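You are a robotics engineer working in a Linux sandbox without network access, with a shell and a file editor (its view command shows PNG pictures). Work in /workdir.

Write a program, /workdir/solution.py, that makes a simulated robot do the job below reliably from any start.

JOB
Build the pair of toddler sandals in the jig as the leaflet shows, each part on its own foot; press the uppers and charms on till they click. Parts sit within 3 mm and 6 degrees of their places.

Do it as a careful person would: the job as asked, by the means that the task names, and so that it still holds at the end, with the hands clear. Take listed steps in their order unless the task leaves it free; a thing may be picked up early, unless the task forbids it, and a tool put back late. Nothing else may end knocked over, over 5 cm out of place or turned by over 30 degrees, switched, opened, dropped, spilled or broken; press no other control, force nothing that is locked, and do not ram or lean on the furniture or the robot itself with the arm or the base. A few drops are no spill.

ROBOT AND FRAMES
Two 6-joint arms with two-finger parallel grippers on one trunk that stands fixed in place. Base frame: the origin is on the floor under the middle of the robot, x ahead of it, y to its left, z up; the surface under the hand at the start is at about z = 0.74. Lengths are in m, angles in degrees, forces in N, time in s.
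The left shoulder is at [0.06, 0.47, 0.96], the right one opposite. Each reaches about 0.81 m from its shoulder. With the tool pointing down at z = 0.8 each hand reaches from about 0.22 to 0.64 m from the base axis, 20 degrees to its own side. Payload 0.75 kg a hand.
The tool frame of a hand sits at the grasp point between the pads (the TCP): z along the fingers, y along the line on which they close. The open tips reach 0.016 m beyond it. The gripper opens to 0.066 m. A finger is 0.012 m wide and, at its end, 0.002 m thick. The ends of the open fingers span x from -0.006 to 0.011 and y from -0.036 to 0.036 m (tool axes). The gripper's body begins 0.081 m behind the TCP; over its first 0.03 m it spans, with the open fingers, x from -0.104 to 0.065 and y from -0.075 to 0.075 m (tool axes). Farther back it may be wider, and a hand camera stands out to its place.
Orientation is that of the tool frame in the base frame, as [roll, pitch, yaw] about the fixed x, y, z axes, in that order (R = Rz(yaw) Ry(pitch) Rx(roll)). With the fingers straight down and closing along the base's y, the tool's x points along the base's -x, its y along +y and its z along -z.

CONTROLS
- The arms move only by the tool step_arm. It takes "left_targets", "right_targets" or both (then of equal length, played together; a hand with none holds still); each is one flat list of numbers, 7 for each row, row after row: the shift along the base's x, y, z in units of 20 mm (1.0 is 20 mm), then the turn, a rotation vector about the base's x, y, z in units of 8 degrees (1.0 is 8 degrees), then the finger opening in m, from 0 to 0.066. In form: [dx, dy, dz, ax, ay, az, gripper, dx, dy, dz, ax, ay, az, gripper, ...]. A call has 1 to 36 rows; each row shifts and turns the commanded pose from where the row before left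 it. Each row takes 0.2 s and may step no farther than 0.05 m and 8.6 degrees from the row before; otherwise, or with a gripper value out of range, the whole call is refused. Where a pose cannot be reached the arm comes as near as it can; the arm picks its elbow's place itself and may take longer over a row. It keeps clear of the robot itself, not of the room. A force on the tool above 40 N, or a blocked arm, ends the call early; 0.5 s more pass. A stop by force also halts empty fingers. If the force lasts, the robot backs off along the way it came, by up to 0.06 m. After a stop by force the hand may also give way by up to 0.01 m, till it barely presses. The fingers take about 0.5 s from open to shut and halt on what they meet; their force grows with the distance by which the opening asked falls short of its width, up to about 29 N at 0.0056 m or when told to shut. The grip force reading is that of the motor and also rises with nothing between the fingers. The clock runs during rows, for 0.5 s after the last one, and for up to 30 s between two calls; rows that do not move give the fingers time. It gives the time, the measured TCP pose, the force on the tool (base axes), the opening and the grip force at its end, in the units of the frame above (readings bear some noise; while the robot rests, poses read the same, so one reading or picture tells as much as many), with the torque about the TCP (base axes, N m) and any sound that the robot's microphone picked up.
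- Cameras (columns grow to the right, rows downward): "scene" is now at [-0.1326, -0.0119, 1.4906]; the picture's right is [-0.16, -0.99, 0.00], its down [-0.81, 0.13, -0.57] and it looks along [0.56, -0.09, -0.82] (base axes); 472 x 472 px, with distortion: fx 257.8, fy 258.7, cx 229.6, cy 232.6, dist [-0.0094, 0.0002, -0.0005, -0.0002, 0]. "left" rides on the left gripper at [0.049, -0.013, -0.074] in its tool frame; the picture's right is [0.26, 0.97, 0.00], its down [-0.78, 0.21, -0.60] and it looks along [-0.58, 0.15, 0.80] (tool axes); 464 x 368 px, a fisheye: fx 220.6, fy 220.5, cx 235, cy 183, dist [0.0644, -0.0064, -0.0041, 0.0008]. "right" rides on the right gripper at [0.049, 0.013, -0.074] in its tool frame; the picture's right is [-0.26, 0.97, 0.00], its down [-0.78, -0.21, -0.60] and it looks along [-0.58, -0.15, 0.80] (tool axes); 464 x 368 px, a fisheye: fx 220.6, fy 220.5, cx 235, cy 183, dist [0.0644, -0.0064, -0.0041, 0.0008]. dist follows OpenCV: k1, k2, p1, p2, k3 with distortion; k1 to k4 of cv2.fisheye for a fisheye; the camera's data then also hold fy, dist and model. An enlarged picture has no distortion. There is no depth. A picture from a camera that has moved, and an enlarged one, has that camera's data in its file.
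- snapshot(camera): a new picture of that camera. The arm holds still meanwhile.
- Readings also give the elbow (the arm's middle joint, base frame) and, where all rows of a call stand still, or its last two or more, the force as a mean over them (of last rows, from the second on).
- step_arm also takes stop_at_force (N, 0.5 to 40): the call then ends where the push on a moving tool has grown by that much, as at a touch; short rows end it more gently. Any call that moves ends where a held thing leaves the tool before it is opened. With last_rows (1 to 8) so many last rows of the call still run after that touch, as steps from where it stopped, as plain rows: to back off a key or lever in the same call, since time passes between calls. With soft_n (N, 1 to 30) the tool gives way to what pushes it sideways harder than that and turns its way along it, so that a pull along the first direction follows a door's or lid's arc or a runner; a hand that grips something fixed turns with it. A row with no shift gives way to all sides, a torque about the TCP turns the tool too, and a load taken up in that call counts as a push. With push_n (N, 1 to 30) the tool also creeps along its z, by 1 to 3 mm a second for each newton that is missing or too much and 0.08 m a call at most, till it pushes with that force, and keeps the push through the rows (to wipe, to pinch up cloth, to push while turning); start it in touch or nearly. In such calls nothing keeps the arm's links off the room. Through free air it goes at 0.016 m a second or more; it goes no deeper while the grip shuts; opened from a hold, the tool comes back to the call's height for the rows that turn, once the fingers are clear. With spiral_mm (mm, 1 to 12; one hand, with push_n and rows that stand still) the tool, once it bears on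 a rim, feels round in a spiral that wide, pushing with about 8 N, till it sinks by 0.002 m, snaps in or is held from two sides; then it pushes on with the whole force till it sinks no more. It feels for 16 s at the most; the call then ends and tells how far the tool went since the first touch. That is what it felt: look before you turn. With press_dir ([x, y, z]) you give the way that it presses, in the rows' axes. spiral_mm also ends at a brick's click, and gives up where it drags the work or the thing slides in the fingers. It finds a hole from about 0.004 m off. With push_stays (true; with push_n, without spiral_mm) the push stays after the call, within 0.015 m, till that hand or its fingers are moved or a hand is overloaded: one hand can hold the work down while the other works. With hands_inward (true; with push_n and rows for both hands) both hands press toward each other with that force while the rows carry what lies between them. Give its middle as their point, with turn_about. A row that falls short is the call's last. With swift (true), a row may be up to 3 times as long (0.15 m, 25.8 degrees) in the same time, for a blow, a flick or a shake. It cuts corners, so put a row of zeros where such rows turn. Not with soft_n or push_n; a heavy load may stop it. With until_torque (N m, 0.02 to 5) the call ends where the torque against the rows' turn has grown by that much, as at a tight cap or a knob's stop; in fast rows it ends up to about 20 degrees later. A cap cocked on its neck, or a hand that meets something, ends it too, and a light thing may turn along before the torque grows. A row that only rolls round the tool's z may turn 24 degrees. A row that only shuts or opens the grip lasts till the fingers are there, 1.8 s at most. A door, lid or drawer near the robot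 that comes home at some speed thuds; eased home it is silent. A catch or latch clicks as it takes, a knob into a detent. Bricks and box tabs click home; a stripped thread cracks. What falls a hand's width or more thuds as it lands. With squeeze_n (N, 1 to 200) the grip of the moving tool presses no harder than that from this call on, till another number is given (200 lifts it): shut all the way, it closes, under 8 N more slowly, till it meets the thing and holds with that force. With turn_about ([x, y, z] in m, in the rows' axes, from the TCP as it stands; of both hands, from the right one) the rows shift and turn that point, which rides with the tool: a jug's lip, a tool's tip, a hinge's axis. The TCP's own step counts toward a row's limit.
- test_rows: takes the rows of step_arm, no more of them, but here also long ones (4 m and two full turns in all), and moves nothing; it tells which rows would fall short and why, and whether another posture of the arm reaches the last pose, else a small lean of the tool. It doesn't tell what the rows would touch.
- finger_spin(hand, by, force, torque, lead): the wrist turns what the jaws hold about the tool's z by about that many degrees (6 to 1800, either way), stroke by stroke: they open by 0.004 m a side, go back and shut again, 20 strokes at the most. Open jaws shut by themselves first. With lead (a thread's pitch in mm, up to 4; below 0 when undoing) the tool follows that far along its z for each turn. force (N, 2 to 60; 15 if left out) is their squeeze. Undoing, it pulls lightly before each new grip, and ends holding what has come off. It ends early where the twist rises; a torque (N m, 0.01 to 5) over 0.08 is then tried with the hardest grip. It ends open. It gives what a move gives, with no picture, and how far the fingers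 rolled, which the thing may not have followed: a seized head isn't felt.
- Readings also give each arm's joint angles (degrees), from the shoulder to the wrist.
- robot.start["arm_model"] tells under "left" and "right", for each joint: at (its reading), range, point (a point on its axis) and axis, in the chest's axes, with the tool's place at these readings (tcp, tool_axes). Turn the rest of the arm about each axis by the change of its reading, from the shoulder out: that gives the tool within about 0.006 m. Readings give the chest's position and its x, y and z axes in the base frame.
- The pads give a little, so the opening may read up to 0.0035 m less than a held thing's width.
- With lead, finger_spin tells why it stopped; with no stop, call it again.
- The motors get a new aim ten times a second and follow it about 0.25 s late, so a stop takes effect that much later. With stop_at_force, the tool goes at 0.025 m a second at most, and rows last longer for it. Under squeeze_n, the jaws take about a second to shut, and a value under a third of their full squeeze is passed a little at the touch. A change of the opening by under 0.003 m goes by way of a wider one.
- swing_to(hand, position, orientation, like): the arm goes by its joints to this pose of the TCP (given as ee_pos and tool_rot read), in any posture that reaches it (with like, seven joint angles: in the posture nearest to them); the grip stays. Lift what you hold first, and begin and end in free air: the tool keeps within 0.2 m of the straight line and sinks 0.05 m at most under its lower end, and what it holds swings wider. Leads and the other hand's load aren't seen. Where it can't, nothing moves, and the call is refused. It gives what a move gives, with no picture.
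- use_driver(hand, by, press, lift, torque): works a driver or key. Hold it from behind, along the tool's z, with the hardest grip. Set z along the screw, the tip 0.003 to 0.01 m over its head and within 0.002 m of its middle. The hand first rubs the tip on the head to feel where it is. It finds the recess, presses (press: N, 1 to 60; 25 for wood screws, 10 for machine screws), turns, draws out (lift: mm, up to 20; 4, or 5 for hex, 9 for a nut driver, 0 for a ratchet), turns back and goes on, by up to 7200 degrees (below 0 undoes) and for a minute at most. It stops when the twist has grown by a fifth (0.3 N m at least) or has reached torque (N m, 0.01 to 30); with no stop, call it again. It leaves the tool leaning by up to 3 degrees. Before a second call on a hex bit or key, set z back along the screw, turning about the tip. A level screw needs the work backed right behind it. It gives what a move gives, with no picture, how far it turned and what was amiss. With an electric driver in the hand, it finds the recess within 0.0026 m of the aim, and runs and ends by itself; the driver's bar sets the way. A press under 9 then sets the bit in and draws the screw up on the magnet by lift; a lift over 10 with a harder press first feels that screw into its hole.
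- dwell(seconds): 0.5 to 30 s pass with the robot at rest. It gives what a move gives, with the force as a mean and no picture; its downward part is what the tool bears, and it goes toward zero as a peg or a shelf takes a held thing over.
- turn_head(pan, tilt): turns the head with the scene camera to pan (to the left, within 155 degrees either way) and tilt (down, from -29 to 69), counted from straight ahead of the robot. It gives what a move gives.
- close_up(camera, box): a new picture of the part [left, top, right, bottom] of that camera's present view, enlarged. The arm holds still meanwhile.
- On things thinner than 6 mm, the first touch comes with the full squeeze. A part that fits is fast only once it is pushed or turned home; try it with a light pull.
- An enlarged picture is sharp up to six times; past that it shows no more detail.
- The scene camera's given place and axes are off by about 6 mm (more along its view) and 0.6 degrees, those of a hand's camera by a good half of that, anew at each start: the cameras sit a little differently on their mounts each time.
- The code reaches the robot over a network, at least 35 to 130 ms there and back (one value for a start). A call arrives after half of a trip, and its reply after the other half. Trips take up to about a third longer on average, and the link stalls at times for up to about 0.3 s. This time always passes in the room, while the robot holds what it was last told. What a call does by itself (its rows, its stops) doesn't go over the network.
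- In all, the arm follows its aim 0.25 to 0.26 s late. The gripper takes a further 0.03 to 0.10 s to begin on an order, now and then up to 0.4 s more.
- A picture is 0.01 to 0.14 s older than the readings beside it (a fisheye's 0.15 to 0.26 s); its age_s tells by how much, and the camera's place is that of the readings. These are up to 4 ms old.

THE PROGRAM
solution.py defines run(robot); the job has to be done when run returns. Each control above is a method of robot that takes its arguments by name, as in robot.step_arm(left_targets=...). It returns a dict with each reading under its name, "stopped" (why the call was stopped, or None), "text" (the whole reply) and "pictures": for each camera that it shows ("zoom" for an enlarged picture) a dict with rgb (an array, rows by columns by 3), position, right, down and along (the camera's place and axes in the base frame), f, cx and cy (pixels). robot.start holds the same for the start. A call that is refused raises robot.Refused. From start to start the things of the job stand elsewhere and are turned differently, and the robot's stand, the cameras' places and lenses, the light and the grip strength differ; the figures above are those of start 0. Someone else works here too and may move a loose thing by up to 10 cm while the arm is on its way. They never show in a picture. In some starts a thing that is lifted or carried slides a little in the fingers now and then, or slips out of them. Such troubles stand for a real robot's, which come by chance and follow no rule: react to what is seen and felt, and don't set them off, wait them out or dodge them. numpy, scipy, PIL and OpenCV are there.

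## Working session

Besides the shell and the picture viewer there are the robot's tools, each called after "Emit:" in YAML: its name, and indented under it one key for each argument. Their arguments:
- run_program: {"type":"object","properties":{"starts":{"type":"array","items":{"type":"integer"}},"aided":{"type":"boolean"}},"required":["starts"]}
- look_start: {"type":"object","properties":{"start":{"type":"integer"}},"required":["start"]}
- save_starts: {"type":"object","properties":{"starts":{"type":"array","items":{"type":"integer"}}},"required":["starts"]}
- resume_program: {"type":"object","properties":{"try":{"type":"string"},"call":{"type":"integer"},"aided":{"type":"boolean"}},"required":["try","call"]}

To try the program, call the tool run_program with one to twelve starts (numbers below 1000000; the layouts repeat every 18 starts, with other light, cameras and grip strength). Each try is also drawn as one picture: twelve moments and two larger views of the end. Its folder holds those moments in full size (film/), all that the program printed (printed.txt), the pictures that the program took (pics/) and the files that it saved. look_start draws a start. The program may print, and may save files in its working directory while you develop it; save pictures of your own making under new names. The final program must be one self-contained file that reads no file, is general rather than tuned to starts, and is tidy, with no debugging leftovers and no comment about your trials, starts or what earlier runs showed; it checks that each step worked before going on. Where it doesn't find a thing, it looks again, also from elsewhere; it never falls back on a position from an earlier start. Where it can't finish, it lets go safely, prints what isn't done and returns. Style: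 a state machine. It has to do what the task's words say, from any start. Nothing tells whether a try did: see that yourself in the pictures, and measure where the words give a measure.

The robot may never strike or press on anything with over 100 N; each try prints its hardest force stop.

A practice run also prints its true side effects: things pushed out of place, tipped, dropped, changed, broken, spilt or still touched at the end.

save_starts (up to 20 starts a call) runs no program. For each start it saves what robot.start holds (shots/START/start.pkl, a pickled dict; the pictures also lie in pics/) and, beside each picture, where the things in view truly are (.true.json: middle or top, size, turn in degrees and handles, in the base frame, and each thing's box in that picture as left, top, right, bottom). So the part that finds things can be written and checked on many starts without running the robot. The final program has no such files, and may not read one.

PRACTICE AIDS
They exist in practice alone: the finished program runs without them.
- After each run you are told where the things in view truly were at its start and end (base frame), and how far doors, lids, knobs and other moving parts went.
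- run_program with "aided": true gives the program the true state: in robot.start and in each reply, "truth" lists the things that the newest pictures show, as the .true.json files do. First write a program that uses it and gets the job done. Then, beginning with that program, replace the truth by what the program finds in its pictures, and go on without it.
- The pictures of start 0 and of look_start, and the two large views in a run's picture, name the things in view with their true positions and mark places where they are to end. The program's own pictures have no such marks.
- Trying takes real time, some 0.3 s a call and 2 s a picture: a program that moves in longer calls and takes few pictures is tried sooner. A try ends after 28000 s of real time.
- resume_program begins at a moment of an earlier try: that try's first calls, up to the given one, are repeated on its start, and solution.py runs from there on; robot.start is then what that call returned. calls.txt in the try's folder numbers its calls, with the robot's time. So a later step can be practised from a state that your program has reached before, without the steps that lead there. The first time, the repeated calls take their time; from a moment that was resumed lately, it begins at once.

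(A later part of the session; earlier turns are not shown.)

```bash
cd /workdir; ls; wc -l src/* dev/*.py; cat src/10_geometry.py src/20_mesh.py
```

```text
dev
pics
runs
shots
solution.py
src
start0
    82 src/10_geometry.py
   109 src/20_mesh.py
   182 src/30_shapes.py
   317 src/40_vision.py
   134 src/45_find.py
    50 src/50_kinematics.py
   179 src/60_bench.py
   203 src/70_arm.py
   267 src/80_plan.py
   224 src/90_job.py
     0 src/params.json
   137 dev/base.py
    87 dev/bundle.py
    12 dev/data.py
     3 dev/ed.py
    36 dev/exp1.py
    23 dev/exp2.py
    46 dev/exp3.py
    44 dev/exp4.py
    13 dev/exp5.py
    31 dev/exp6.py
    22 dev/exp7.py
    19 dev/fingerfit.py
    83 dev/harness.py
    42 dev/lib.py
     9 dev/mk.py
    14 dev/mont.py
    16 dev/plot.py
    29 dev/runbundle.py
    36 dev/runbundle2.py
    19 dev/survey.py
    23 dev/t_look.py
    32 dev/t_plan.py
    36 dev/t_survey.py
    27 dev/t_survey2.py
    17 dev/vl.py
  2603 total
import time
from functools import lru_cache

import cv2
import numpy as np
from scipy.interpolate import CubicSpline, PchipInterpolator
from scipy.linalg import block_diag
from scipy.optimize import linear_sum_assignment
from scipy.spatial import Delaunay
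from scipy.spatial.transform import Rotation

# ---------------------------------------------------------------- poses

MM = 0.001
UP = np.array([0.0, 0.0, 1.0])


def turn(axis, degrees):
    """Rotation matrix about the x, y or z axis."""
    c, s = np.cos(np.radians(degrees)), np.sin(np.radians(degrees))
    i, j = {'x': (1, 2), 'y': (2, 0), 'z': (0, 1)}[axis]
    R = np.eye(3)
    R[i, i], R[i, j], R[j, i], R[j, j] = c, -s, s, c
    return R


def pose(position=(0, 0, 0), R=None):
    T = np.eye(4)
    T[:3, 3] = position
    if R is not None:
        T[:3, :3] = R
    return T


def flat(x, y, z, yaw):
    return pose((x, y, z), turn('z', yaw))


def inverse(T):
    return pose(-T[:3, :3].T @ T[:3, 3], T[:3, :3].T)


def apply(T, points):
    return points @ T[:3, :3].T + T[:3, 3]


def shifted(T, by):
    return pose(T[:3, 3] + by, T[:3, :3])


def twist(d):
    """Pose from a shift (m) and a rotation vector (rad)."""
    return pose(d[:3], cv2.Rodrigues(np.array(d[3:], float))[0])


def untwist(T):
    return np.r_[T[:3, 3], Rotation.from_matrix(T[:3, :3]).as_rotvec()]


def yaw_of(T):
    return np.degrees(np.arctan2(T[1, 0] - T[0, 1], T[0, 0] + T[1, 1]))


def tilt_of(T):
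    return np.degrees(np.arccos(np.clip(T[2, 2], -1, 1)))


def wrap(angle, period=360.0):
    return (angle + period / 2) % period - period / 2


def spread(xy, z, tilt, yaw):
    """Uncertainty of a pose along its own axes, given in mm and degrees."""
    return np.r_[np.array([xy, xy, z]) * MM, np.radians([tilt, tilt, yaw])]


def depth_inside(polygon, xy):
    """How far points lie inside a convex polygon; below zero outside."""
    sides = np.roll(polygon, -1, 0) - polygon
    inward = sides[:, ::-1] * (-1, 1) / np.linalg.norm(sides, axis=1, keepdims=True)
    inward *= np.sign(inward[0] @ (polygon.mean(0) - polygon[0]))
    return (xy @ inward.T - (polygon * inward).sum(1)).min(-1)


# ---------------------------------------------------------------- meshes

COLOURS = ('any', 'black', 'grey', 'white', 'brown', 'teal', 'cyan', 'navy', 'orange', 'yellow', 'purple',
           'pink', 'green', 'red', 'wood')
COLOUR = {name: i for i, name in enumerate(COLOURS)}


def ring(xy, z):
    return np.c_[xy, np.broadcast_to(z, len(xy))]


def oval(centre, a, b=None, n=16):
    t = np.linspace(0, 2 * np.pi, n, endpoint=False)
    return np.asarray(centre) + np.c_[a * np.cos(t), (b or a) * np.sin(t)]


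def normals(loop):
    """Outward normals of a loop that runs counter-clockwise."""
    t = np.roll(loop, -1, 0) - np.roll(loop, 1, 0)
    return t[:, ::-1] * (1, -1) / np.linalg.norm(t, axis=1, keepdims=True)


def subdivide(loop, n):
    step = (np.roll(loop, -1, 0) - loop)[:, None] * (np.arange(n) / n)[:, None]
    return (loop[:, None] + step).reshape(-1, loop.shape[1])


class Mesh:
    """Coloured triangles, built in mm. Each edge keeps the far corners of its two faces (-1: always drawn)."""

    def __init__(self):
        self.vertices, self.faces, self.colours, self.edges = [], [], [], []

    def _add(self, points):
        first = sum(len(v) for v in self.vertices)
        self.vertices.append(np.asarray(points, float))
        return first + np.arange(len(points))

    def skin(self, rings, colours, closed=True):
        """A surface through rings of points, with one colour for each band."""
        rings = np.asarray(rings, float)
        index = self._add(rings.reshape(-1, 3)).reshape(rings.shape[:2])
        if closed:
            index = np.c_[index, index[:, 0]]
        bands, n = index.shape[0] - 1, index.shape[1] - 1
        colours = [colours] * bands if isinstance(colours, str) else colours
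        for i in range(bands + 1):
            drawn = i in (0, bands) or colours[i] != colours[i - 1]
            for j in range(n):
                far = (-1, -1) if drawn else (index[i - 1, j], index[i + 1, j + 1])
                self.edges.append((index[i, j], index[i, j + 1], *far))
        for i in range(bands):
            for j in range(n):
                a, b, c, d = index[i, j], index[i, j + 1], index[i + 1, j + 1], index[i + 1, j]
                self.faces += [(a, b, c), (a, c, d)]
                self.colours += [COLOUR[colours[i]]] * 2
                self.edges.append((a, c, b, d))
                self.edges.append((a, d, c, index[i, (j - 1) % n]) if closed or j else (a, d, -1, -1))
            if not closed:
                self.edges.append((index[i, n], index[i + 1, n], -1, -1))

    def sheet(self, loop, place, colour, drawn=False):
        """A filled polygon, put at a height or mapped onto a surface by a function."""
        index = self._add(place(loop) if callable(place) else ring(loop, place))
        contour = loop.astype(np.float32)
        for triangle in Delaunay(loop, qhull_options='QJ').simplices:
            if cv2.pointPolygonTest(contour, tuple(loop[triangle].mean(0)), True) > 1e-3:
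                self.faces.append(tuple(index[triangle]))
                self.colours.append(COLOUR[colour])
        if drawn:
            self.edges += [(a, b, -1, -1) for a, b in zip(index, np.roll(index, -1))]

    def prism(self, loop, low, high, colour, side=None):
        self.skin([ring(loop, low), ring(loop, high)], side or colour)
        self.sheet(loop, high, colour)

    def post(self, centre, profile, colour, n=10):
        """A round post with a profile of (radius, height) pairs."""
        self.skin([ring(oval(centre, r, n=n), z) for r, z in profile], colour)
        self.sheet(oval(centre, profile[-1][0], n=n), profile[-1][1], colour)

    def letter(self, foot, layout, place, colour, ground):
        """Prints L or R so that it reads rightly once the mesh of a right foot is mirrored."""
        x, y, height, width, slant = layout
        stretch = np.array([(width if foot == 'L' else -width, 0), (slant, height)])
        for k, name in enumerate(['glyph L'] if foot == 'L' else ['glyph R', 'glyph R eye']):
            points = subdivide(S[name].reshape(-1, 2) / 20, 2 if foot == 'R' else 3) @ stretch + (x, y)
            self.sheet(points, lambda xy: place(xy, 0.06 * (k + 1)), ground if k else colour, drawn=True)

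    def finish(self, foot='L', origin=(0, 0, 0)):
        self.vertices = (np.concatenate(self.vertices) - origin) * MM * ((1, 1, 1) if foot == 'L' else (-1, 1, 1))
        self.faces, self.colours, self.edges = np.array(self.faces), np.array(self.colours), np.array(self.edges)
        self.low, self.high = self.vertices.min(0), self.vertices.max(0)
        self.middle = (self.low + self.high) / 2
        self.radius = np.linalg.norm(self.vertices - self.middle, axis=1).max()
        return self

    @lru_cache(maxsize=None)
    def cloud(self, spacing):
        """Points spread over the surface, and their colours."""
        corners = self.vertices[self.faces]
        area = np.linalg.norm(np.cross(corners[:, 1] - corners[:, 0], corners[:, 2] - corners[:, 0]), axis=1) / 2
        chance = np.random.default_rng(0)
        face = chance.choice(len(area), int(6 * area.sum() / spacing ** 2), p=area / area.sum())
        points = np.einsum('nk,nkj->nj', chance.dirichlet((1, 1, 1), len(face)), corners[face])
        _, first = np.unique(np.round(points / spacing) @ (1, 1e3, 1e6), return_index=True)
        return points[first], self.colours[face[first]]
```

```bash
cd /workdir; cat src/30_shapes.py; cat src/params.json | head -c 5000
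```

```text
# ---------------------------------------------------------------- the parts' shapes
# All in mm for the left foot, in the axes of its sole: x to the right, y to the toe. The right foot is its mirror.

#PARAMS
THICK = 8.0


def sole_outline(n=96):
    points = np.reshape(S['outline'], (-1, 2))
    spline = CubicSpline(np.arange(len(points) + 1), np.r_[points, points[:1]], bc_type='periodic')
    return spline(np.linspace(0, len(points), n, endpoint=False))


def pegs():
    return np.reshape(S['pegs'], (3, 2, 2))


def level(z):
    return lambda xy, lift: ring(xy, z + lift)


def sole_mesh(kind, foot):
    mesh = Mesh()
    colour = {'outsole': 'brown', 'midsole': 'white', 'footbed': 'teal'}[kind]
    mesh.prism(sole_outline(), 0, THICK, colour, 'any' if kind == 'midsole' else None)
    mesh.letter(foot, S['sole letter ' + foot], level(THICK), 'black' if kind == 'midsole' else 'white', colour)
    peg, shoulder, tip, hole = S['peg']
    for centre in pegs().reshape(-1, 2):
        if kind == 'outsole':
            mesh.post(centre, [(peg, THICK), (peg, shoulder), (0.5, tip)], colour, n=8)
        else:
            mesh.sheet(oval(centre, hole, n=12), THICK + 0.05, 'any', drawn=True)
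    if kind == 'midsole':
        for x, y, a, b in (S['ball hole'], S['heel hole']):
            mesh.sheet(oval((x, y), a, b, 32), THICK + 0.05, 'any', drawn=True)
    return mesh.finish(foot)


def cushion_mesh(kind):
    mesh = Mesh()
    colour = 'yellow' if kind == 'ball cushion' else 'purple'
    profile = [(0.7, 0), (0, 0.7), (0, THICK - 0.7), (0.7, THICK + 0.1)]
    mesh.skin([ring(oval((0, 0), *(S[kind] - inset), n=40), z) for inset, z in profile], colour)
    mesh.sheet(oval((0, 0), *(S[kind] - 0.7), n=40), THICK + 0.1, colour)
    return mesh.finish()


def charm_outline(kind):
    """A charm as it is worn. The radii of a lobed one run from the middle of a lobe to the notch beside it."""
    _, lobes, first_lobe = CHARMS[kind]
    if kind == 'heart':
        t = np.linspace(2 * np.pi, 0, 48, endpoint=False)
        wide, tall, lift = S[kind]
        rise = 13 * np.cos(t) - 5 * np.cos(2 * t) - 2 * np.cos(3 * t) - np.cos(4 * t)
        return np.c_[wide * 16 * np.sin(t) ** 3, tall * rise + lift]
    period = np.r_[S[kind], S[kind][-2:0:-1]]
    angles = np.radians(first_lobe) + np.linspace(0, 2 * np.pi, len(period) * lobes, endpoint=False)
    return np.tile(period, lobes)[:, None] * np.c_[np.cos(angles), np.sin(angles)]


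def charm_mesh(kind):
    mesh = Mesh()
    mesh.prism(charm_outline(kind), 0, THICK, CHARMS[kind][0])
    return mesh.finish()


CHARMS = {'clover': ('green', 4, 45), 'star': ('yellow', 5, 90), 'flower': ('pink', 6, 0), 'heart': ('red', 1, -90)}


def add_sockets(mesh, row, colour):
    radius, height = S['socket']
    for centre in pegs()[row]:
        mesh.post(centre, [(radius, 0), (radius, height)], colour, n=12)


def arched_mesh(kind, foot):
    """A toe cap or strap: arches across the sole, lined and trimmed in cyan, with a stud on top."""
    colour, row = ('navy', 0) if kind == 'toe cap' else ('orange', 1)
    stations = np.reshape(S[kind], (-1, 4))
    ys = stations[:, 0]
    section = PchipInterpolator(ys, stations[:, 1:])
    power, wall, trim, front_trim = S[kind + ' shell']
    t = np.linspace(0, np.pi, 21)
    t = t - 0.35 * np.sin(2 * t)
    across, up = np.sign(np.cos(t)) * np.abs(np.cos(t)) ** (2 / power), np.abs(np.sin(t)) ** (2 / power)

    def arch(y, inset=0.0):
        left, right, height = section(y)
        half = (right - left) / 2 - inset
        return np.c_[(left + right) / 2 + half * across, np.full(len(t), y), max(height - inset, 0.1) * up]

    def on_top(xy, lift):
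        left, right, height = section(xy[:, 1]).T
        u = np.abs(2 * xy[:, 0] - left - right) / (right - left)
        return ring(xy, height * (1 - u ** power) ** (1 / power) + lift)

    inner = np.r_[ys[0], ys[0] + trim, (ys[:-1] + ys[1:]) / 2, ys[1:-1], ys[-1] - front_trim, ys[-1]]
    inner = np.sort(inner)
    mesh = Mesh()
    outside = ['cyan'] + [colour] * (len(inner) - 3) + ['cyan']
    mesh.skin([arch(ys[0], wall)] + [arch(y) for y in inner] + [arch(y, wall) for y in ys[::-1]],
              ['cyan'] + outside + ['cyan'] * len(ys), closed=False)
    add_sockets(mesh, row, colour)
    x, y, seat = S[kind + ' stud']
    disc, stud, shoulder, tip = S['stud']
    mesh.post((x, y), [(disc, seat - 4), (disc, seat)], colour, n=16)  #DISC
    mesh.post((x, y), [(stud, seat), (stud, seat + shoulder), (stud / 2, seat + tip)], colour)  #STUD
    for layout in S[kind + ' letters ' + foot].reshape(2, -1):
        mesh.letter(foot, layout, on_top, 'white', colour)
    return mesh.finish(foot, (x, y, 0))


def heel_cup_mesh(foot):
    """An upright wall round the heel."""
    table = np.reshape(S['heel cup'], (-1, 3))
    path = CubicSpline(np.arange(len(table)), table)(np.linspace(0, len(table) - 1, 2 * len(table) - 1))
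    tangent = np.gradient(path[:, :2], axis=0)
    out = tangent[:, ::-1] * (1, -1) / np.linalg.norm(tangent, axis=1, keepdims=True)
    wall, trim, lean = S['heel cup shell']
    xy, top = path[:, :2], path[:, 2]
    high = xy + out * (lean * top / 40)[:, None]
    rings = [ring(xy, 0), ring(high, top - trim), ring(high, top), ring(high - wall * out, top), ring(xy - wall * out, 0)]
    mesh = Mesh()
    mesh.skin(rings, ['navy', 'cyan', 'cyan', 'cyan'], closed=False)
    add_sockets(mesh, 2, 'navy')
    back = np.abs(xy[:, 0]) < 19

    def on_back(xz, lift):
        return np.c_[xz[:, 0], np.interp(xz[:, 0], xy[back, 0], xy[back, 1]) - lean * xz[:, 1] / 40 - 0.2 - lift, xz[:, 1]]

    mesh.letter(foot, S['heel cup letter ' + foot], on_back, 'white', 'navy')
    return mesh.finish(foot, (*pegs()[2].mean(0), 0))


def jig_mesh():
    """The jig's plate with its printed outlines."""
    mesh = Mesh()
    half_x, half_y, thick, foot_x, foot_y, line = S['jig']
    plate = np.array([(-half_x, -half_y), (half_x, -half_y), (half_x, half_y), (-half_x, half_y)])
    mesh.prism(plate, -thick, 0, 'grey')
    outline = sole_outline()
    width = S['jig line'][0]
    for foot, side in (('L', 1), ('R', -1)):
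        bands = [(outline + d * normals(outline) + (-foot_x, foot_y)) * (side, 1) for d in (line - width, line + width)]
        mesh.skin([ring(band, 0.05) for band in bands], 'white')
    for centre in S['jig pins'].reshape(-1, 2):
        mesh.post(centre, S['jig pin'].reshape(-1, 2), 'any', n=8)
    left, right = S['jig letters'].reshape(2, -1)
    mesh.letter('L', left, level(0), 'white', 'grey')
    mesh.letter('R', right, lambda xy, lift: ring(xy * (-1, 1), lift), 'white', 'grey')
    return mesh.finish(origin=(0, 0, -thick))


@lru_cache(maxsize=None)
def mesh_for(kind, foot):
    return jig_mesh() if kind == 'jig' else part_mesh(kind, foot)


def part_mesh(kind, foot):
    if kind in ('outsole', 'midsole', 'footbed'):
        return sole_mesh(kind, foot)
    if kind in ('toe cap', 'strap'):
        return arched_mesh(kind, foot)
    if kind == 'heel cup':
        return heel_cup_mesh(foot)
    return charm_mesh(kind) if kind in CHARMS else cushion_mesh(kind)


def finger_sections(opening):
    """Cross-sections of both fingers in the tool's axes, from the tip back."""
    z, back, front, inner, outer = np.reshape(S['finger'], (-1, 5)).T
    corners = np.array([(back, inner, z), (front, inner, z), (front, outer, z), (back, outer, z)]).transpose(2, 0, 1)
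    return [(corners + (0, opening / MM / 2, 0)) * (1, side, 1) for side in (1, -1)]


def fingers_mesh(opening):
    mesh = Mesh()
    for sections in finger_sections(opening):
        mesh.skin(np.r_[[np.tile(sections[0].mean(0), (4, 1)) + 0.01 * (sections[0] - sections[0].mean(0))], sections], 'black')
    return mesh.finish()
{"outline": [-2.879, -79.934, 7.807, -78.964, 15.178, -75.285, 21.128, -69.018, 24.603, -60.855, 24.225, -52.542, 22.764, -44.672, 22.065, -36.732, 21.587, -28.781, 21.501, -20.847, 21.85, -13.139, 23.583, -5.484, 26.002, 2.019, 28.571, 9.639, 30.721, 17.57, 31.461, 25.795, 31.391, 33.886, 31.257, 41.81, 30.969, 49.821, 30.709, 57.933, 29.021, 66.141, 24.846, 73.37, 18.036, 77.99, 10.18, 79.669, 2.177, 79.638, -5.495, 78.232, -12.707, 75.105, -18.994, 70.617, -23.942, 64.933, -27.217, 58.14, -28.707, 50.55, -29.596, 42.673, -30.72, 34.801, -31.205, 26.94, -31.086, 19.058, -30.418, 11.117, -29.366, 3.255, -28.261, -4.644, -27.168, -12.587, -26.51, -20.628, -25.946, -28.646, -25.501, -36.668, -25.072, -44.673, -24.817, -52.657, -24.217, -60.417, -21.584, -67.785, -16.377, -73.875, -11.764, -76.901], "pegs": [-23.457, 46.651, 25.143, 46.766, -24.031, 5.759, 21.644, 5.761, -19.095, -50.136, 18.182, -50.381], "peg": [2.222, 28.048, 30.818, 2.628], "ball hole": [0.048, 28.743, 14.555, 15.567], "heel hole": [0.14, -52.123, 11.591, 13.58], "ball cushion": [13.7, 14.7], "heel cushion": [10.8, 12.8], "star": [11.32, 10.966, 10.062, 8.806, 7.556, 6.568, 6.207], "flower": [10.36, 10.171, 9.942, 9.52, 9.012, 8.33, 7.501], "clover": [10.99, 10.893, 10.65, 10.242, 9.628, 8.827, 7.117], "heart": [0.629, 0.618, 0.0], "socket": [5.376, 8.303], "stud": [7.5, 2.0, 3.5, 5.0], "toe cap": [38.493, -30.586, 30.967, 28.498, 50.024, -28.952, 30.379, 28.17, 60.357, -26.655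, 29.834, 25.72, 68.638, -19.931, 27.033, 21.161, 74.603, -13.339, 22.867, 13.649, 79.725, 0.51, 11.119, 1.207], "toe cap shell": [2.88, 2.71, 1.292, 0.49], "toe cap stud": [1.103, 53.154, 29.0], "strap": [-8.409, -27.665, 22.856, 39.913, 7.002, -29.599, 27.453, 38.665, 18.348, -30.897, 30.785, 36.742], "strap shell": [2.909, 2.337, 1.366, 1.426], "strap stud": [-0.025, 5.384, 40.0], "heel cup": [-27.184, -40.923, 26.212, -26.058, -44.939, 28.837, -26.007, -52.986, 32.89, -25.349, -61.181, 36.602, -22.372, -68.839, 38.194, -16.688, -74.953, 39.456, -9.218, -79.193, 40.393, -0.799, -80.146, 40.623, 7.588, -78.947, 40.346, 14.819, -74.822, 39.642, 20.399, -68.586, 38.27, 23.501, -60.673, 36.619, 23.15, -52.646, 32.921, 21.522, -44.821, 29.002, 20.202, -34.932, 22.566, 20.554, -28.286, 16.814], "heel cup shell": [3.034, 1.059, -2.184], "jig": [109.798, 109.496, 9.782, 56.506, 5.205, 0.379], "jig line": [0.815], "jig pins": [-44.1, 88.7, -91.1, 49.2, -20.7, 49.2, -86.9, -34.8, -29.1, -34.8, -50.9, -78.8, 56.5, 88.7, 20.7, 49.2, 91.1, 49.2, 29.1, -34.8, 86.9, -34.8, 61.5, -78.8], "jig pin": [3.5, 0.0, 3.5, 5.0, 1.2, 9.0], "jig letters": [-28.262, -93.785, 23.992, 24.925, -0.177, -29.516, -93.992, 24.173, 24.32, -0.131], "sole letter L": [-1.399, -21.736, 18.059, 18.764, -0.123], "sole letter R": [-2.49, -21.971, 17.198, 17.625, 0.007], "toe cap letters L": [-16.069, 50.823, 12.349, 9.925, 0.98, 17.967, 50.958, 12.352, 10.07, 0.426], "toe cap letters R": [-16.607, 50.781, 10.697, 8.486, 0.926, 17.644, 50.693, 10.643, 8.329, -0.011], "strap letters L": [-17.521, 5.004, 12.356, 9.122, -0.802, 15.957, 5.003, 12.351, 11.346, 2.521], "strap letters R": [-17.727, 4.88, 10.873, 8.091, -0.157, 15.302, 5.051, 10.624, 9.231, 1.42], "heel cup letter L": [-2.871, 19.133, 19.633, 17.587, 0.079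], "heel cup letter R": [-1.773, 18.802, 17.56, 20.32, 0.116], "finger": [16.516, -1.875, 7.832, -0.004, 2.166, -22.446, -16.341, 15.438, 4.078, 19.705, -36.338, -21.478, 18.319, 5.515, 25.053, -41.444, -23.346, 23.207, 6.034, 25.375, -45.703, -24.885, 26.517, 6.479, 25.836, -50.321, -26.697, 26.894, 6.984, 26.31, -54.283, -26.414, 25.095, 7.404, 26.753, -57.017, -24.014, 22.183, 7.97, 27.057, -58.503, -19.394, 18.408, 7.85, 26.938, -80.4, -19.279, 18.523, 7.85, 26.938], "glyph L": [-7.289, -10.16, 7.187, -10.175, 7.178, -6.668, -3.169, -6.639, -3.005, 10.037, -7.147, 10.016], "glyph R": [-9.259, -10.038, -4.875, -10.02, -4.94, -2.414, -0.236, -2.496, 4.363, -10.063, 9.253, -10.029, 3.906, -1.719, 6.88, 0.151, 8.128, 3.986, 7.021, 7.62, 4.412, 9.535, 0.814, 10.068, -9.292, 10.029], "glyph R eye": [-4.959, 0.922, 0.609, 0.97, 2.937, 1.633, 3.832, 3.806, 2.992, 5.956, 0.392, 6.624, -4.966, 6.671]}
```

```bash
cd /workdir; cat src/40_vision.py src/45_find.py
```

```text
# ---------------------------------------------------------------- pictures and colours

WOOD = np.array([200.0, 165.0, 112.0])
# hue and its tolerance, then the ranges of saturation and of brightness, in a picture balanced on the table's wood
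LOOKS = np.array([
    (0, 999, -1, 2, -1, 9),              # any
    (0, 999, -1, 2, -1, 0.24),           # black
    (0, 999, -1, 0.4, 0.1, 0.55),        # grey
    (0, 999, -1, 0.27, 0.5, 9),          # white
    (28, 8, 0.6, 2, 0.1, 0.78),          # brown
    (181, 14, 0.35, 2, 0.12, 9),         # teal
    (192, 14, 0.35, 2, 0.12, 9),         # cyan
    (232, 20, 0.35, 2, 0.08, 9),         # navy
    (19, 9, 0.55, 2, 0.25, 9),           # orange
    (51, 8, 0.5, 2, 0.35, 9),            # yellow
    (274, 18, 0.25, 2, 0.2, 9),          # purple
    (337, 18, 0.17, 0.68, 0.25, 9),      # pink
    (125, 35, 0.22, 2, 0.1, 9),          # green
    (358, 11, 0.5, 2, 0.2, 9),           # red
    (36, 9, 0.27, 0.6, 0.35, 9),         # wood
], np.float32)


def likeness(hsv, colour):
    """How well pixels match a colour, from 0 to 1. The colour may be an array that fits the pixels' shape."""
    hue, tolerance, s_low, s_high, v_low, v_high = np.moveaxis(LOOKS[colour], -1, 0)
    h, s, v = hsv[..., 0], hsv[..., 1], hsv[..., 2]
    return (np.clip(0.5 + (tolerance - np.abs(wrap(h - hue))) / (0.7 * np.minimum(tolerance, 20)), 0, 1)
            * np.clip(0.5 + np.minimum(s - s_low, s_high - s) / 0.12, 0, 1)
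            * np.clip(0.5 + np.minimum(v - v_low, v_high - v) / 0.1, 0, 1))


def wood_gain(rgb):
    """Gains that give the table's wood its standard colour, or None where too little wood is in view."""
    pixels = rgb[::3, ::3].reshape(-1, 1, 3).astype(np.float32)
    h, s, v = cv2.cvtColor(pixels, cv2.COLOR_RGB2HSV)[:, 0].T
    woody = (h > 12) & (h < 62) & (s > 0.2) & (s < 0.66) & (v > 60)
    if woody.mean() < 0.06:
        return None
    return WOOD / np.median(pixels[woody & (v >= np.median(v[woody])), 0], axis=0)


class Picture:
    """One picture; `mount` is the camera's pose in the frame that carries it."""

    def __init__(self, data, gain=None):
        self.raw = data['rgb']
        self.size = np.array(self.raw.shape[1::-1])
        self.focal = np.array([data['f'], data.get('fy', data['f'])], float)
        self.centre = np.array([data['cx'], data['cy']], float)
        self.dist = data.get('dist')
        self.fisheye = data.get('model') == 'fisheye'
        axes = np.array([data['right'], data['down'], data['along']], float).T
        self.stated = pose(data['position'], Rotation.from_matrix(axes).as_matrix())
        self.mount = self.stated
        self.gain = wood_gain(self.raw) if gain is None else gain
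        if self.gain is None:
            self.gain = np.ones(3)
        self.rgb = (self.raw * (self.gain / 255)).astype(np.float32)
        self._maps = {}

    def colour_map(self, colour):
        if colour not in self._maps:
            self._maps[colour] = likeness(cv2.cvtColor(self.rgb, cv2.COLOR_RGB2HSV), colour)
        return self._maps[colour]

    def ground(self, eye, pixels, height):
        """Where the rays of some pixels meet a level plane."""
        camera = eye @ self.mount
        rays = self.rays(np.asarray(pixels, float)) @ camera[:3, :3].T
        return camera[:3, 3] + rays * (height - camera[2, 3]) / np.minimum(rays[..., 2:], -1e-3)

    def where(self, eye, points):
        return self.project(apply(inverse(eye @ self.mount), np.asarray(points, float)))

    def sharpness(self, eye, point):
        """Pixels to the metre at a point."""
        return self.focal[0] / np.linalg.norm((eye @ self.mount)[:3, 3] - point)

    def colour_maps(self, colours, pad):
        return np.array([np.pad(cv2.GaussianBlur(self.colour_map(c), (0, 0), 1.0), pad) for c in colours])

    def _bent(self, angle):
        """Distance from the picture's centre, in focal lengths, of a ray at this angle to the axis."""
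        if self.fisheye:
            return angle * np.polyval([*self.dist[::-1], 1], angle ** 2)
        r = np.tan(np.minimum(angle, 1.4))
        return r if self.dist is None else r * np.polyval([self.dist[1], self.dist[0], 1], np.minimum(r, 2) ** 2)

    def project(self, points):
        """Pixels of points given in the camera's axes."""
        r = np.maximum(np.hypot(points[..., 0], points[..., 1]), 1e-12)
        scale = self._bent(np.minimum(np.arctan2(r, points[..., 2]), 1.5)) / r
        return self.centre + self.focal * points[..., :2] * scale[..., None]

    def rays(self, pixels):
        xy = (pixels - self.centre) / self.focal
        r = np.maximum(np.hypot(xy[..., 0], xy[..., 1]), 1e-12)
        table = np.linspace(0, 1.4, 2000)
        angle = np.interp(r, self._bent(table), table)
        return np.concatenate([xy * (np.sin(angle) / r)[..., None], np.cos(angle)[..., None]], -1)

    def shows(self, pixels, margin=3):
        inside = ((pixels > margin) & (pixels < self.size - 1 - margin)).all(-1)
        return inside & (np.linalg.norm(pixels - self.centre, axis=-1) < 1.12 * self.focal[0]) if self.fisheye else inside

    def sample(self, pixels):
        pixels = pixels.astype(np.float32)
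        return cv2.remap(self.rgb, pixels[..., 0], pixels[..., 1], cv2.INTER_LINEAR, borderMode=cv2.BORDER_REPLICATE)


# ---------------------------------------------------------------- fitting meshes to pictures

class Body:
    """A mesh at a pose, in the room or (carried) in the frame that carries the camera.

    `doubt` tells how far a fit may move it; None holds it fixed. A mute body only hides others."""

    def __init__(self, mesh, T, doubt=None, carried=False, mute=False):
        self.mesh, self.T, self.prior, self.doubt, self.carried, self.mute = mesh, T, T, doubt, carried, mute
        self.seen, self.support = 0, 0.0

    def middle(self):
        return apply(self.T, self.mesh.middle)

    def in_camera(self, picture, eye):
        return inverse(picture.mount) @ (self.T if self.carried else inverse(eye) @ self.T)


def cast(rays, bodies, poses):
    """Distance, colour and body index of the first thing that each ray meets."""
    depth = np.full(len(rays), np.inf)
    colour, owner = np.zeros(len(rays), int), np.full(len(rays), -1)
    for k, (body, T) in enumerate(zip(bodies, poses)):
        mesh = body.mesh
        middle = apply(T, mesh.middle)
        near = np.flatnonzero(middle @ middle - (rays @ middle) ** 2 < mesh.radius ** 2)
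        if not len(near):
            continue
        a, b, c = apply(T, mesh.vertices)[mesh.faces].transpose(1, 0, 2)
        sides = np.array([np.cross(a, b), np.cross(b, c), np.cross(c, a)])
        volume = np.einsum('ij,ij->i', sides[0], c)
        sides = (sides * np.sign(volume)[:, None]).transpose(0, 2, 1).astype(np.float32)
        for chunk in np.array_split(near, 1 + len(near) * len(volume) // 400000):
            d = rays[chunk].astype(np.float32)
            u, v, w = d @ sides[0], d @ sides[1], d @ sides[2]
            i, j = np.nonzero(np.minimum(np.minimum(u, v), w) > 0)
            t = np.abs(volume[j]) / (u[i, j] + v[i, j] + w[i, j])
            order = np.argsort(-t)
            i, j, t = chunk[i[order]], j[order], t[order]
            nearer = t < depth[i]
            depth[i[nearer]], colour[i[nearer]], owner[i[nearer]] = t[nearer], mesh.colours[j[nearer]], k
    return depth, colour, owner


class Edges:
    """Points on the bodies' visible colour edges in one picture."""

    def __init__(self, picture, eye, bodies, spacing=4.0):
        poses = [body.in_camera(picture, eye) for body in bodies]
        found = [self._candidates(picture, k, body.mesh, T, spacing)
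                 for k, (body, T) in enumerate(zip(bodies, poses)) if not body.mute]
        owner, ends, share, local, point, pixel, normal = (np.concatenate(column) for column in zip(*found))
        rays = picture.rays(np.concatenate([pixel + k * normal for k in (0, -0.3, 0.3, -2, 2)]))
        depth, colour, hit = (a.reshape(5, -1) for a in cast(rays, bodies, poses))
        keep = (depth[0] > np.linalg.norm(point, axis=1) - 0.4 * MM) & (colour[1] != colour[2])
        keep &= ~np.array([body.mute for body in bodies] + [False])[hit[1:3]].any(0)
        colour[1:3] *= colour[1:3] == colour[3:]  # the colour of a thin band is blurred away
        keep &= ((hit[1:3] == owner) & (colour[1:3] > 0)).any(0)
        rank = np.where((hit == owner) & (colour > 0), LOOKS[colour, 4], -9)
        swap = rank[2] > rank[1]
        self.picture, self.owner, self.local = picture, owner[keep], local[keep]
        self.ends, self.share = ends[keep], share[keep]
        self.normal = np.where(swap[:, None], -normal, normal)[keep]
        self.inside, self.outside = np.where(swap, colour[2], colour[1])[keep], np.where(swap, colour[1], colour[2])[keep]
        # glare, blur and errors in size swell each colour of a body by a common amount
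        patches, self.patch = np.unique(self.owner * len(COLOURS) + self.inside, return_inverse=True)
        self.swell = np.zeros(len(patches))
        self.per_mm = picture.focal[0] * MM / np.linalg.norm(point[keep], axis=1)
        self.swell_firmness = 1 / (0.4 ** 2 + (0.15 * np.bincount(self.patch, self.per_mm) / np.bincount(self.patch)) ** 2)

    @staticmethod
    def _candidates(picture, k, mesh, T, spacing):
        v = apply(T, mesh.vertices)
        a, b, c, d = mesh.edges.T
        plane = np.cross(v[a], v[b])
        drawn = (c < 0) | (np.einsum('ij,ij->i', plane, v[c]) * np.einsum('ij,ij->i', plane, v[d]) > 0)
        ends = mesh.edges[drawn & (v[a, 2] > 0.005) & (v[b, 2] > 0.005), :2]
        length = np.linalg.norm(picture.project(v[ends[:, 0]]) - picture.project(v[ends[:, 1]]), axis=1)
        run = np.r_[0, np.cumsum(np.minimum(length, 600))]
        at = np.arange(spacing / 2, run[-1], spacing)
        which = np.searchsorted(run, at) - 1
        ends, share = ends[which], ((at - run[which]) / np.diff(run)[which])[:, None]
        local = mesh.vertices[ends[:, 0]] * (1 - share) + mesh.vertices[ends[:, 1]] * share
        point = apply(T, local)
        pixel = picture.project(point)
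        along = picture.project(point + 0.01 * (v[ends[:, 1]] - v[ends[:, 0]])) - pixel
        normal = along[:, ::-1] * (1, -1) / np.maximum(np.linalg.norm(along, axis=1, keepdims=True), 1e-12)
        keep = picture.shows(pixel)
        return [column[keep] for column in (np.full(len(at), k), ends, share, local, point, pixel, normal)]

    def locate(self, eye, bodies):
        self.poses = np.array([body.in_camera(self.picture, eye) for body in bodies])[self.owner]
        self.point = np.einsum('nij,nj->ni', self.poses[:, :3, :3], self.local) + self.poses[:, :3, 3]
        self.pixel = self.picture.project(self.point)

    def search(self, reach):
        """Looks across each edge for the step between its two colours."""
        gap = 4
        offsets = np.arange(-reach - gap / 2, reach + gap / 2 + 0.1, 0.5)
        line = self.pixel[:, None] + offsets[:, None] * self.normal[:, None]
        side = (self.normal[:, ::-1] * (1, -1))[:, None]
        rgb = sum(self.picture.sample(line + k * side) for k in (-0.8, 0, 0.8)) / 3
        hsv = cv2.cvtColor(rgb, cv2.COLOR_RGB2HSV)
        slope = np.linalg.norm(rgb[:, 2:] - rgb[:, :-2], axis=2)
        before, here, after = (slope[:, gap - 1 + k:len(offsets) - gap - 1 + k] for k in (-1, 0, 1))
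        inner, outer = likeness(hsv, self.inside[:, None]), likeness(hsv, self.outside[:, None])
        n = here.shape[1]
        inner_here = np.maximum(inner[:, :n], inner[:, 2:n + 2])
        inner_there = np.minimum(inner[:, -n:], inner[:, -n - 2:-2])
        outer_there = np.maximum(outer[:, -n:], outer[:, -n - 2:-2])
        match = inner_here * (1 - 0.85 * inner_there) * (0.4 + 0.6 * outer_there)
        strength = np.minimum(here / 0.05, 1) * match * (here >= before) * (here > after)
        offsets = offsets[gap:-gap]
        best = (strength * np.sqrt(here) * np.exp(-(offsets / reach) ** 2)).argmax(1)
        before, here, after, self.weight = (a[np.arange(len(best)), best] for a in (before, here, after, strength))
        fine = 0.25 * (after - before) / np.maximum(2 * here - before - after, 1e-9)
        self.found = self.pixel + (offsets[best] + np.clip(fine, -0.25, 0.25))[:, None] * self.normal

    def slide(self, span, step=2):
        """The shift in the picture that puts most edges on their colours, and the share that it puts there."""
        pad = span + 8
        maps = self.picture.colour_maps(np.unique(self.inside), pad)
        layer = np.searchsorted(np.unique(self.inside), self.inside)[:, None]
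        shifts = np.mgrid[-span:span + 1:step, -span:span + 1:step].reshape(2, -1).T
        score = 0
        for sign in (1, -1):
            x, y = np.round(self.pixel - sign * 2.5 * self.normal + pad).astype(int).T
            score = score + sign * maps[layer, y[:, None] + shifts[:, 1], x[:, None] + shifts[:, 0]].mean(0)
        best = (score * (1 - 0.15 * (shifts ** 2).sum(1) / max(span, 1) ** 2)).argmax()
        return shifts[best], score[best]

    def misses(self):
        return np.einsum('ij,ij->i', self.found - self.pixel, self.normal)

    def in_place(self):
        return (self.weight > 0.15) & (np.abs(self.misses() - self.swell[self.patch]) < np.maximum(1.2, 0.3 * self.per_mm))

    def slopes(self):
        """Change of each edge's position in the picture with the point's place in the camera's axes."""
        moved = self.picture.project(self.point[:, None] + 1e-5 * np.eye(3))
        return np.einsum('nkj,nj->nk', moved - self.pixel[:, None], self.normal) / 1e-5


def fit(pictures, eye, doubt, bodies, reaches=(10, 6, 4, 2.5), spacing=4.0):
    """Moves the camera's carrier (`eye`) and the bodies till their edges lie on those in the pictures.

    Returns the eye's pose and its covariance. Each body is told how many edge points it has in view
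    (`seen`) and which share of them was found in place (`support`)."""
    prior = eye
    variances = [np.eye(6) * 1e-14 if d is None else np.diag(d ** 2) if d.ndim == 1 else d
                 for d in [doubt] + [b.doubt for b in bodies]]
    doubts = np.sqrt(np.concatenate([np.diag(v) for v in variances]))
    firmness = block_diag(*[np.linalg.inv(v) for v in variances])
    in_room = np.array([not body.carried for body in bodies])
    for reach in reaches:
        sets = [Edges(picture, eye, bodies, spacing) for picture in pictures]
        sets = [edges for edges in sets if len(edges.owner)]
        for edges in sets:
            edges.locate(eye, bodies)
            edges.search(reach)
        for scale in (reach / 2, reach / 4, reach / 6):
            offset = np.concatenate([untwist(inverse(prior) @ eye)] + [untwist(inverse(b.prior) @ b.T) for b in bodies])
            normal, pull = firmness.copy(), -firmness @ offset
            for edges in sets:
                miss, slope = edges.misses(), edges.slopes()
                rows = np.zeros((len(miss), len(bodies) + 1, 6))
                g = slope @ edges.picture.mount[:3, :3].T
                rows[:, 0] = -np.c_[g, np.cross(apply(edges.picture.mount, edges.point), g)] * in_room[edges.owner, None]
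                g = np.einsum('ni,nij->nj', slope, edges.poses[:, :3, :3])
                rows[np.arange(len(miss)), edges.owner + 1] = np.c_[g, np.cross(edges.local, g)]
                rows = rows.reshape(len(miss), -1)
                patches = np.eye(len(edges.swell))[edges.patch]
                for _ in range(2):
                    weight = edges.weight / (1 + ((miss - edges.swell[edges.patch]) / scale) ** 2) / max(1.0, scale) ** 2
                    total = weight @ patches + edges.swell_firmness
                    edges.swell = (weight * miss) @ patches / total
                shared = patches.T @ (rows * weight[:, None])
                normal += rows.T @ (rows * weight[:, None]) - shared.T @ (shared / total[:, None])
                pull += rows.T @ (miss * weight) - shared.T @ edges.swell
            covariance = np.linalg.inv(normal * np.outer(doubts, doubts)) * np.outer(doubts, doubts)
            steps = (covariance @ pull).reshape(-1, 6)
            eye = eye @ twist(steps[0])
            for body, step in zip(bodies, steps[1:]):
                body.T = body.T @ twist(step)
            for edges in sets:
                edges.locate(eye, bodies)
    for k, body in enumerate(bodies):
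        good = [edges.in_place()[edges.owner == k] for edges in sets]
        good = np.concatenate(good + [np.zeros(0, bool)])
        body.seen, body.support = len(good), good.mean() if len(good) else 0.0
        body.error = np.sqrt(np.diag(covariance)[6 * k + 6:6 * k + 12])
    return eye, covariance[:6, :6]


def aim(picture, eye, bodies, span):
    """Turns the eye so that the bodies in the room fall roughly where the picture shows them."""
    edges = Edges(picture, eye, bodies, spacing=6.0)
    if len(edges.owner) < 8:
        return eye
    edges.locate(eye, bodies)
    shift, _ = edges.slide(span)
    middle = np.median(edges.pixel, axis=0)
    was, now = picture.rays(np.array([middle, middle + shift]))
    return eye @ picture.mount @ twist(np.r_[0, 0, 0, np.cross(now, was)]) @ inverse(picture.mount)


# ---------------------------------------------------------------- finding things

TABLE = 0.74
# the colour of each kind of thing, and the turn after which it looks the same again
KINDS = {'jig': ('grey', 360), 'toe cap': ('navy', 360), 'heel cup': ('navy', 360), 'strap': ('orange', 360),
         'footbed': ('teal', 360), 'outsole': ('brown', 360), 'midsole': ('white', 360),
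         'ball cushion': ('yellow', 180), 'heel cushion': ('purple', 180),
         'clover': ('green', 90), 'star': ('yellow', 72), 'flower': ('pink', 60), 'heart': ('red', 360)}
SOLES, CUSHIONS = ('outsole', 'midsole', 'footbed'), ('ball cushion', 'heel cushion')
UPPERS = ('toe cap', 'heel cup', 'strap')


def feet_of(kind):
    return 'LR' if kind in SOLES + UPPERS else 'L'


def stencil(picture, eye, mesh, T, shrink):
    """The mesh's colours as a shrunk picture would show them (-1: uncovered), and the patch's top left pixel."""
    points, colours = mesh.cloud(mesh.radius / 45)
    points = apply(inverse(eye @ picture.mount) @ T, points)
    order = np.argsort(-np.einsum('ij,ij->i', points, points))
    pixels = np.round((picture.project(points[order]) + 0.5) / shrink - 0.5).astype(int)
    corner = pixels.min(0) - 4
    x, y = (pixels - corner).T
    patch = np.full((y.max() + 5, x.max() + 5), -1, np.int8)
    patch[y, x] = colours[order]
    return patch, corner


def outline_mask(picture, eye, bodies, grow):
    """The pixels that some bodies cover, grown by a few."""
    mask = np.zeros(picture.size[::-1], np.uint8)
    for body in bodies:
        points = apply(body.in_camera(picture, eye), body.mesh.vertices)
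        pixels = np.round(picture.project(points)).astype(np.int32)
        for face in body.mesh.faces[picture.shows(pixels, -300)[body.mesh.faces].all(1) & (points[body.mesh.faces, 2] > 0.005).all(1)]:
            cv2.fillConvexPoly(mask, pixels[face], 1)
    return cv2.dilate(mask, np.ones((2 * grow + 1,) * 2, np.uint8)) > 0


def lying(mesh, xy, R, floor=TABLE):
    """The pose of a mesh that rests on a level floor, turned by R, with its middle above xy."""
    middle = R @ mesh.middle
    return pose((xy[0] - middle[0], xy[1] - middle[1], floor - (mesh.vertices @ R[2]).min()), R)


def rough_matches(picture, eye, kind, mesh, poses, span):
    """Slides each pose of a mesh by up to `span` to where its colours match best; gives (score, pose), best first."""
    spot = apply(poses[0], mesh.middle)
    sharpness = picture.sharpness(eye, spot)
    shrink = max(1.0, sharpness * mesh.radius / 32)
    reach = int(sharpness * span / shrink) + 1
    pad = 200
    maps = {c: np.pad(cv2.resize(np.float32(picture.colour_map(c)), None, fx=1 / shrink, fy=1 / shrink, interpolation=cv2.INTER_AREA), pad)
            for c in np.unique(mesh.colours) if c}
    main = COLOUR[KINDS[kind][0]]
    found = []
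    for T in poses:
        patch, corner = stencil(picture, eye, mesh, T, shrink)
        low, high = corner + pad - reach, corner + pad + reach + patch.shape[::-1]
        if (low < 0).any() or (high > maps[main].shape[::-1]).any():
            continue
        covered = cv2.morphologyEx((patch >= 0).astype(np.uint8), cv2.MORPH_CLOSE, np.ones((2, 2), np.uint8))
        rim = cv2.dilate(covered, np.ones((7, 7), np.uint8)) > covered
        score = sum(cv2.matchTemplate(image[low[1]:high[1], low[0]:high[0]],
                                      np.float32((patch == c) - (c == main) * 1.5 * rim), cv2.TM_CCORR)
                    for c, image in maps.items()) / (patch > 0).sum()
        _, best, _, at = cv2.minMaxLoc(score)
        middle = apply(T, mesh.middle)
        moved = picture.ground(eye, picture.where(eye, middle) + (np.array(at) - reach) * shrink, middle[2])
        found.append((best, shifted(T, moved - middle)))
    return sorted(found, key=lambda match: -match[0])


def identify(picture, eye, kind, foot, xy, span, others=(), floor=TABLE, lies=(np.eye(3),)):
    """The body of this kind and foot that best fits the picture near xy; its `score` tells how well."""
    mesh, period = mesh_for(kind, foot), KINDS[kind][1]
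    poses = [lying(mesh, xy, turn('z', yaw) @ lie, floor) for lie in lies for yaw in np.arange(0, period, 12)]
    tried = []
    for rough, T in rough_matches(picture, eye, kind, mesh, poses, span):
        if len(tried) == (4 if kind in UPPERS + ('jig',) else 2) or rough < max([0.2] + [0.7 * b.rough for b in tried]):
            break
        if all(np.degrees(np.linalg.norm(untwist(inverse(b.T) @ T)[3:])) > 25 for b in tried):
            body = Body(mesh, T, flat_doubt(T, 4, 10, z=8 if kind == 'jig' else 0.02))
            step = max(1.0, picture.sharpness(eye, T[:3, 3]) * MM)
            fit([picture], eye, None, [body, *others], (6 * step, 4 * step, 3, 2.5), spacing=3 if mesh.radius < 0.05 else 5)
            body.kind, body.foot, body.rough, body.score = kind, foot, rough, body.support + 0.3 * rough
            tried.append(body)
    return max(tried, key=lambda b: b.score, default=None)


def flat_doubt(T, xy, yaw, z=0.02, tilt=0.02):
    """Covariance of a pose that can slide and turn on a level surface."""
    R = block_diag(T[:3, :3].T, T[:3, :3].T)
    return R @ np.diag(spread(xy, z, tilt, yaw) ** 2) @ R.T


def blobs(mask, least):
    """The innermost pixel of each patch of a mask that has at least so many pixels, largest first."""
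    count, labels, stats, _ = cv2.connectedComponentsWithStats(mask.astype(np.uint8))
    depth = cv2.GaussianBlur(mask.astype(np.float32), (0, 0), 6)
    order = [k for k in np.argsort(-stats[:, 4]) if k and stats[k, 4] >= least]
    return [np.unravel_index((depth * (labels == k)).argmax(), mask.shape)[::-1] for k in order]


def largest(mask):
    contours, _ = cv2.findContours(mask.astype(np.uint8), cv2.RETR_EXTERNAL, cv2.CHAIN_APPROX_NONE)
    return max(contours, key=cv2.contourArea)[:, 0] if contours else None


def find_furniture(picture, eye):
    """The corners of the table's top, and the two lower corners of the leaflet (None where it isn't seen)."""
    cell = 0.004
    grid = np.stack([*np.meshgrid(np.arange(0.05, 1.15, cell), np.arange(-1.0, 1.0, cell), indexing='ij')], -1)
    pixels = picture.where(eye, np.dstack([grid, np.full(grid.shape[:2], TABLE)]))
    hsv = cv2.cvtColor(picture.sample(pixels), cv2.COLOR_RGB2HSV)
    wood = (likeness(hsv, COLOUR['wood']) > 0.4) & picture.shows(pixels)
    top = largest(cv2.morphologyEx(wood.astype(np.uint8), cv2.MORPH_OPEN, np.ones((3, 3), np.uint8)))
    if top is None:
        return None, None
    corners = cv2.boxPoints(cv2.minAreaRect(top))
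    inside = cv2.fillConvexPoly(np.zeros(wood.shape, np.uint8), np.round(corners).astype(np.int32), 1) > 0
    paper = largest(cv2.morphologyEx(((hsv[..., 1] < 0.2) & (hsv[..., 2] > 0.45) & inside).astype(np.uint8), cv2.MORPH_CLOSE, np.ones((2, 2), np.uint8)))
    table = grid[0, 0] + corners[:, ::-1].astype(float) * cell
    if paper is None:
        return table, None
    sheet = cv2.fillPoly(np.zeros(wood.shape, np.uint8), [paper], 1)
    sheet = cv2.morphologyEx(cv2.morphologyEx(sheet, cv2.MORPH_CLOSE, np.ones((1, 25), np.uint8)), cv2.MORPH_OPEN, np.ones((3, 45), np.uint8))
    points = grid[sheet > 0]
    if not len(points):
        return table, None
    return table, np.array([points[(points @ (-2, side)).argmax()] for side in (1, -1)])
```

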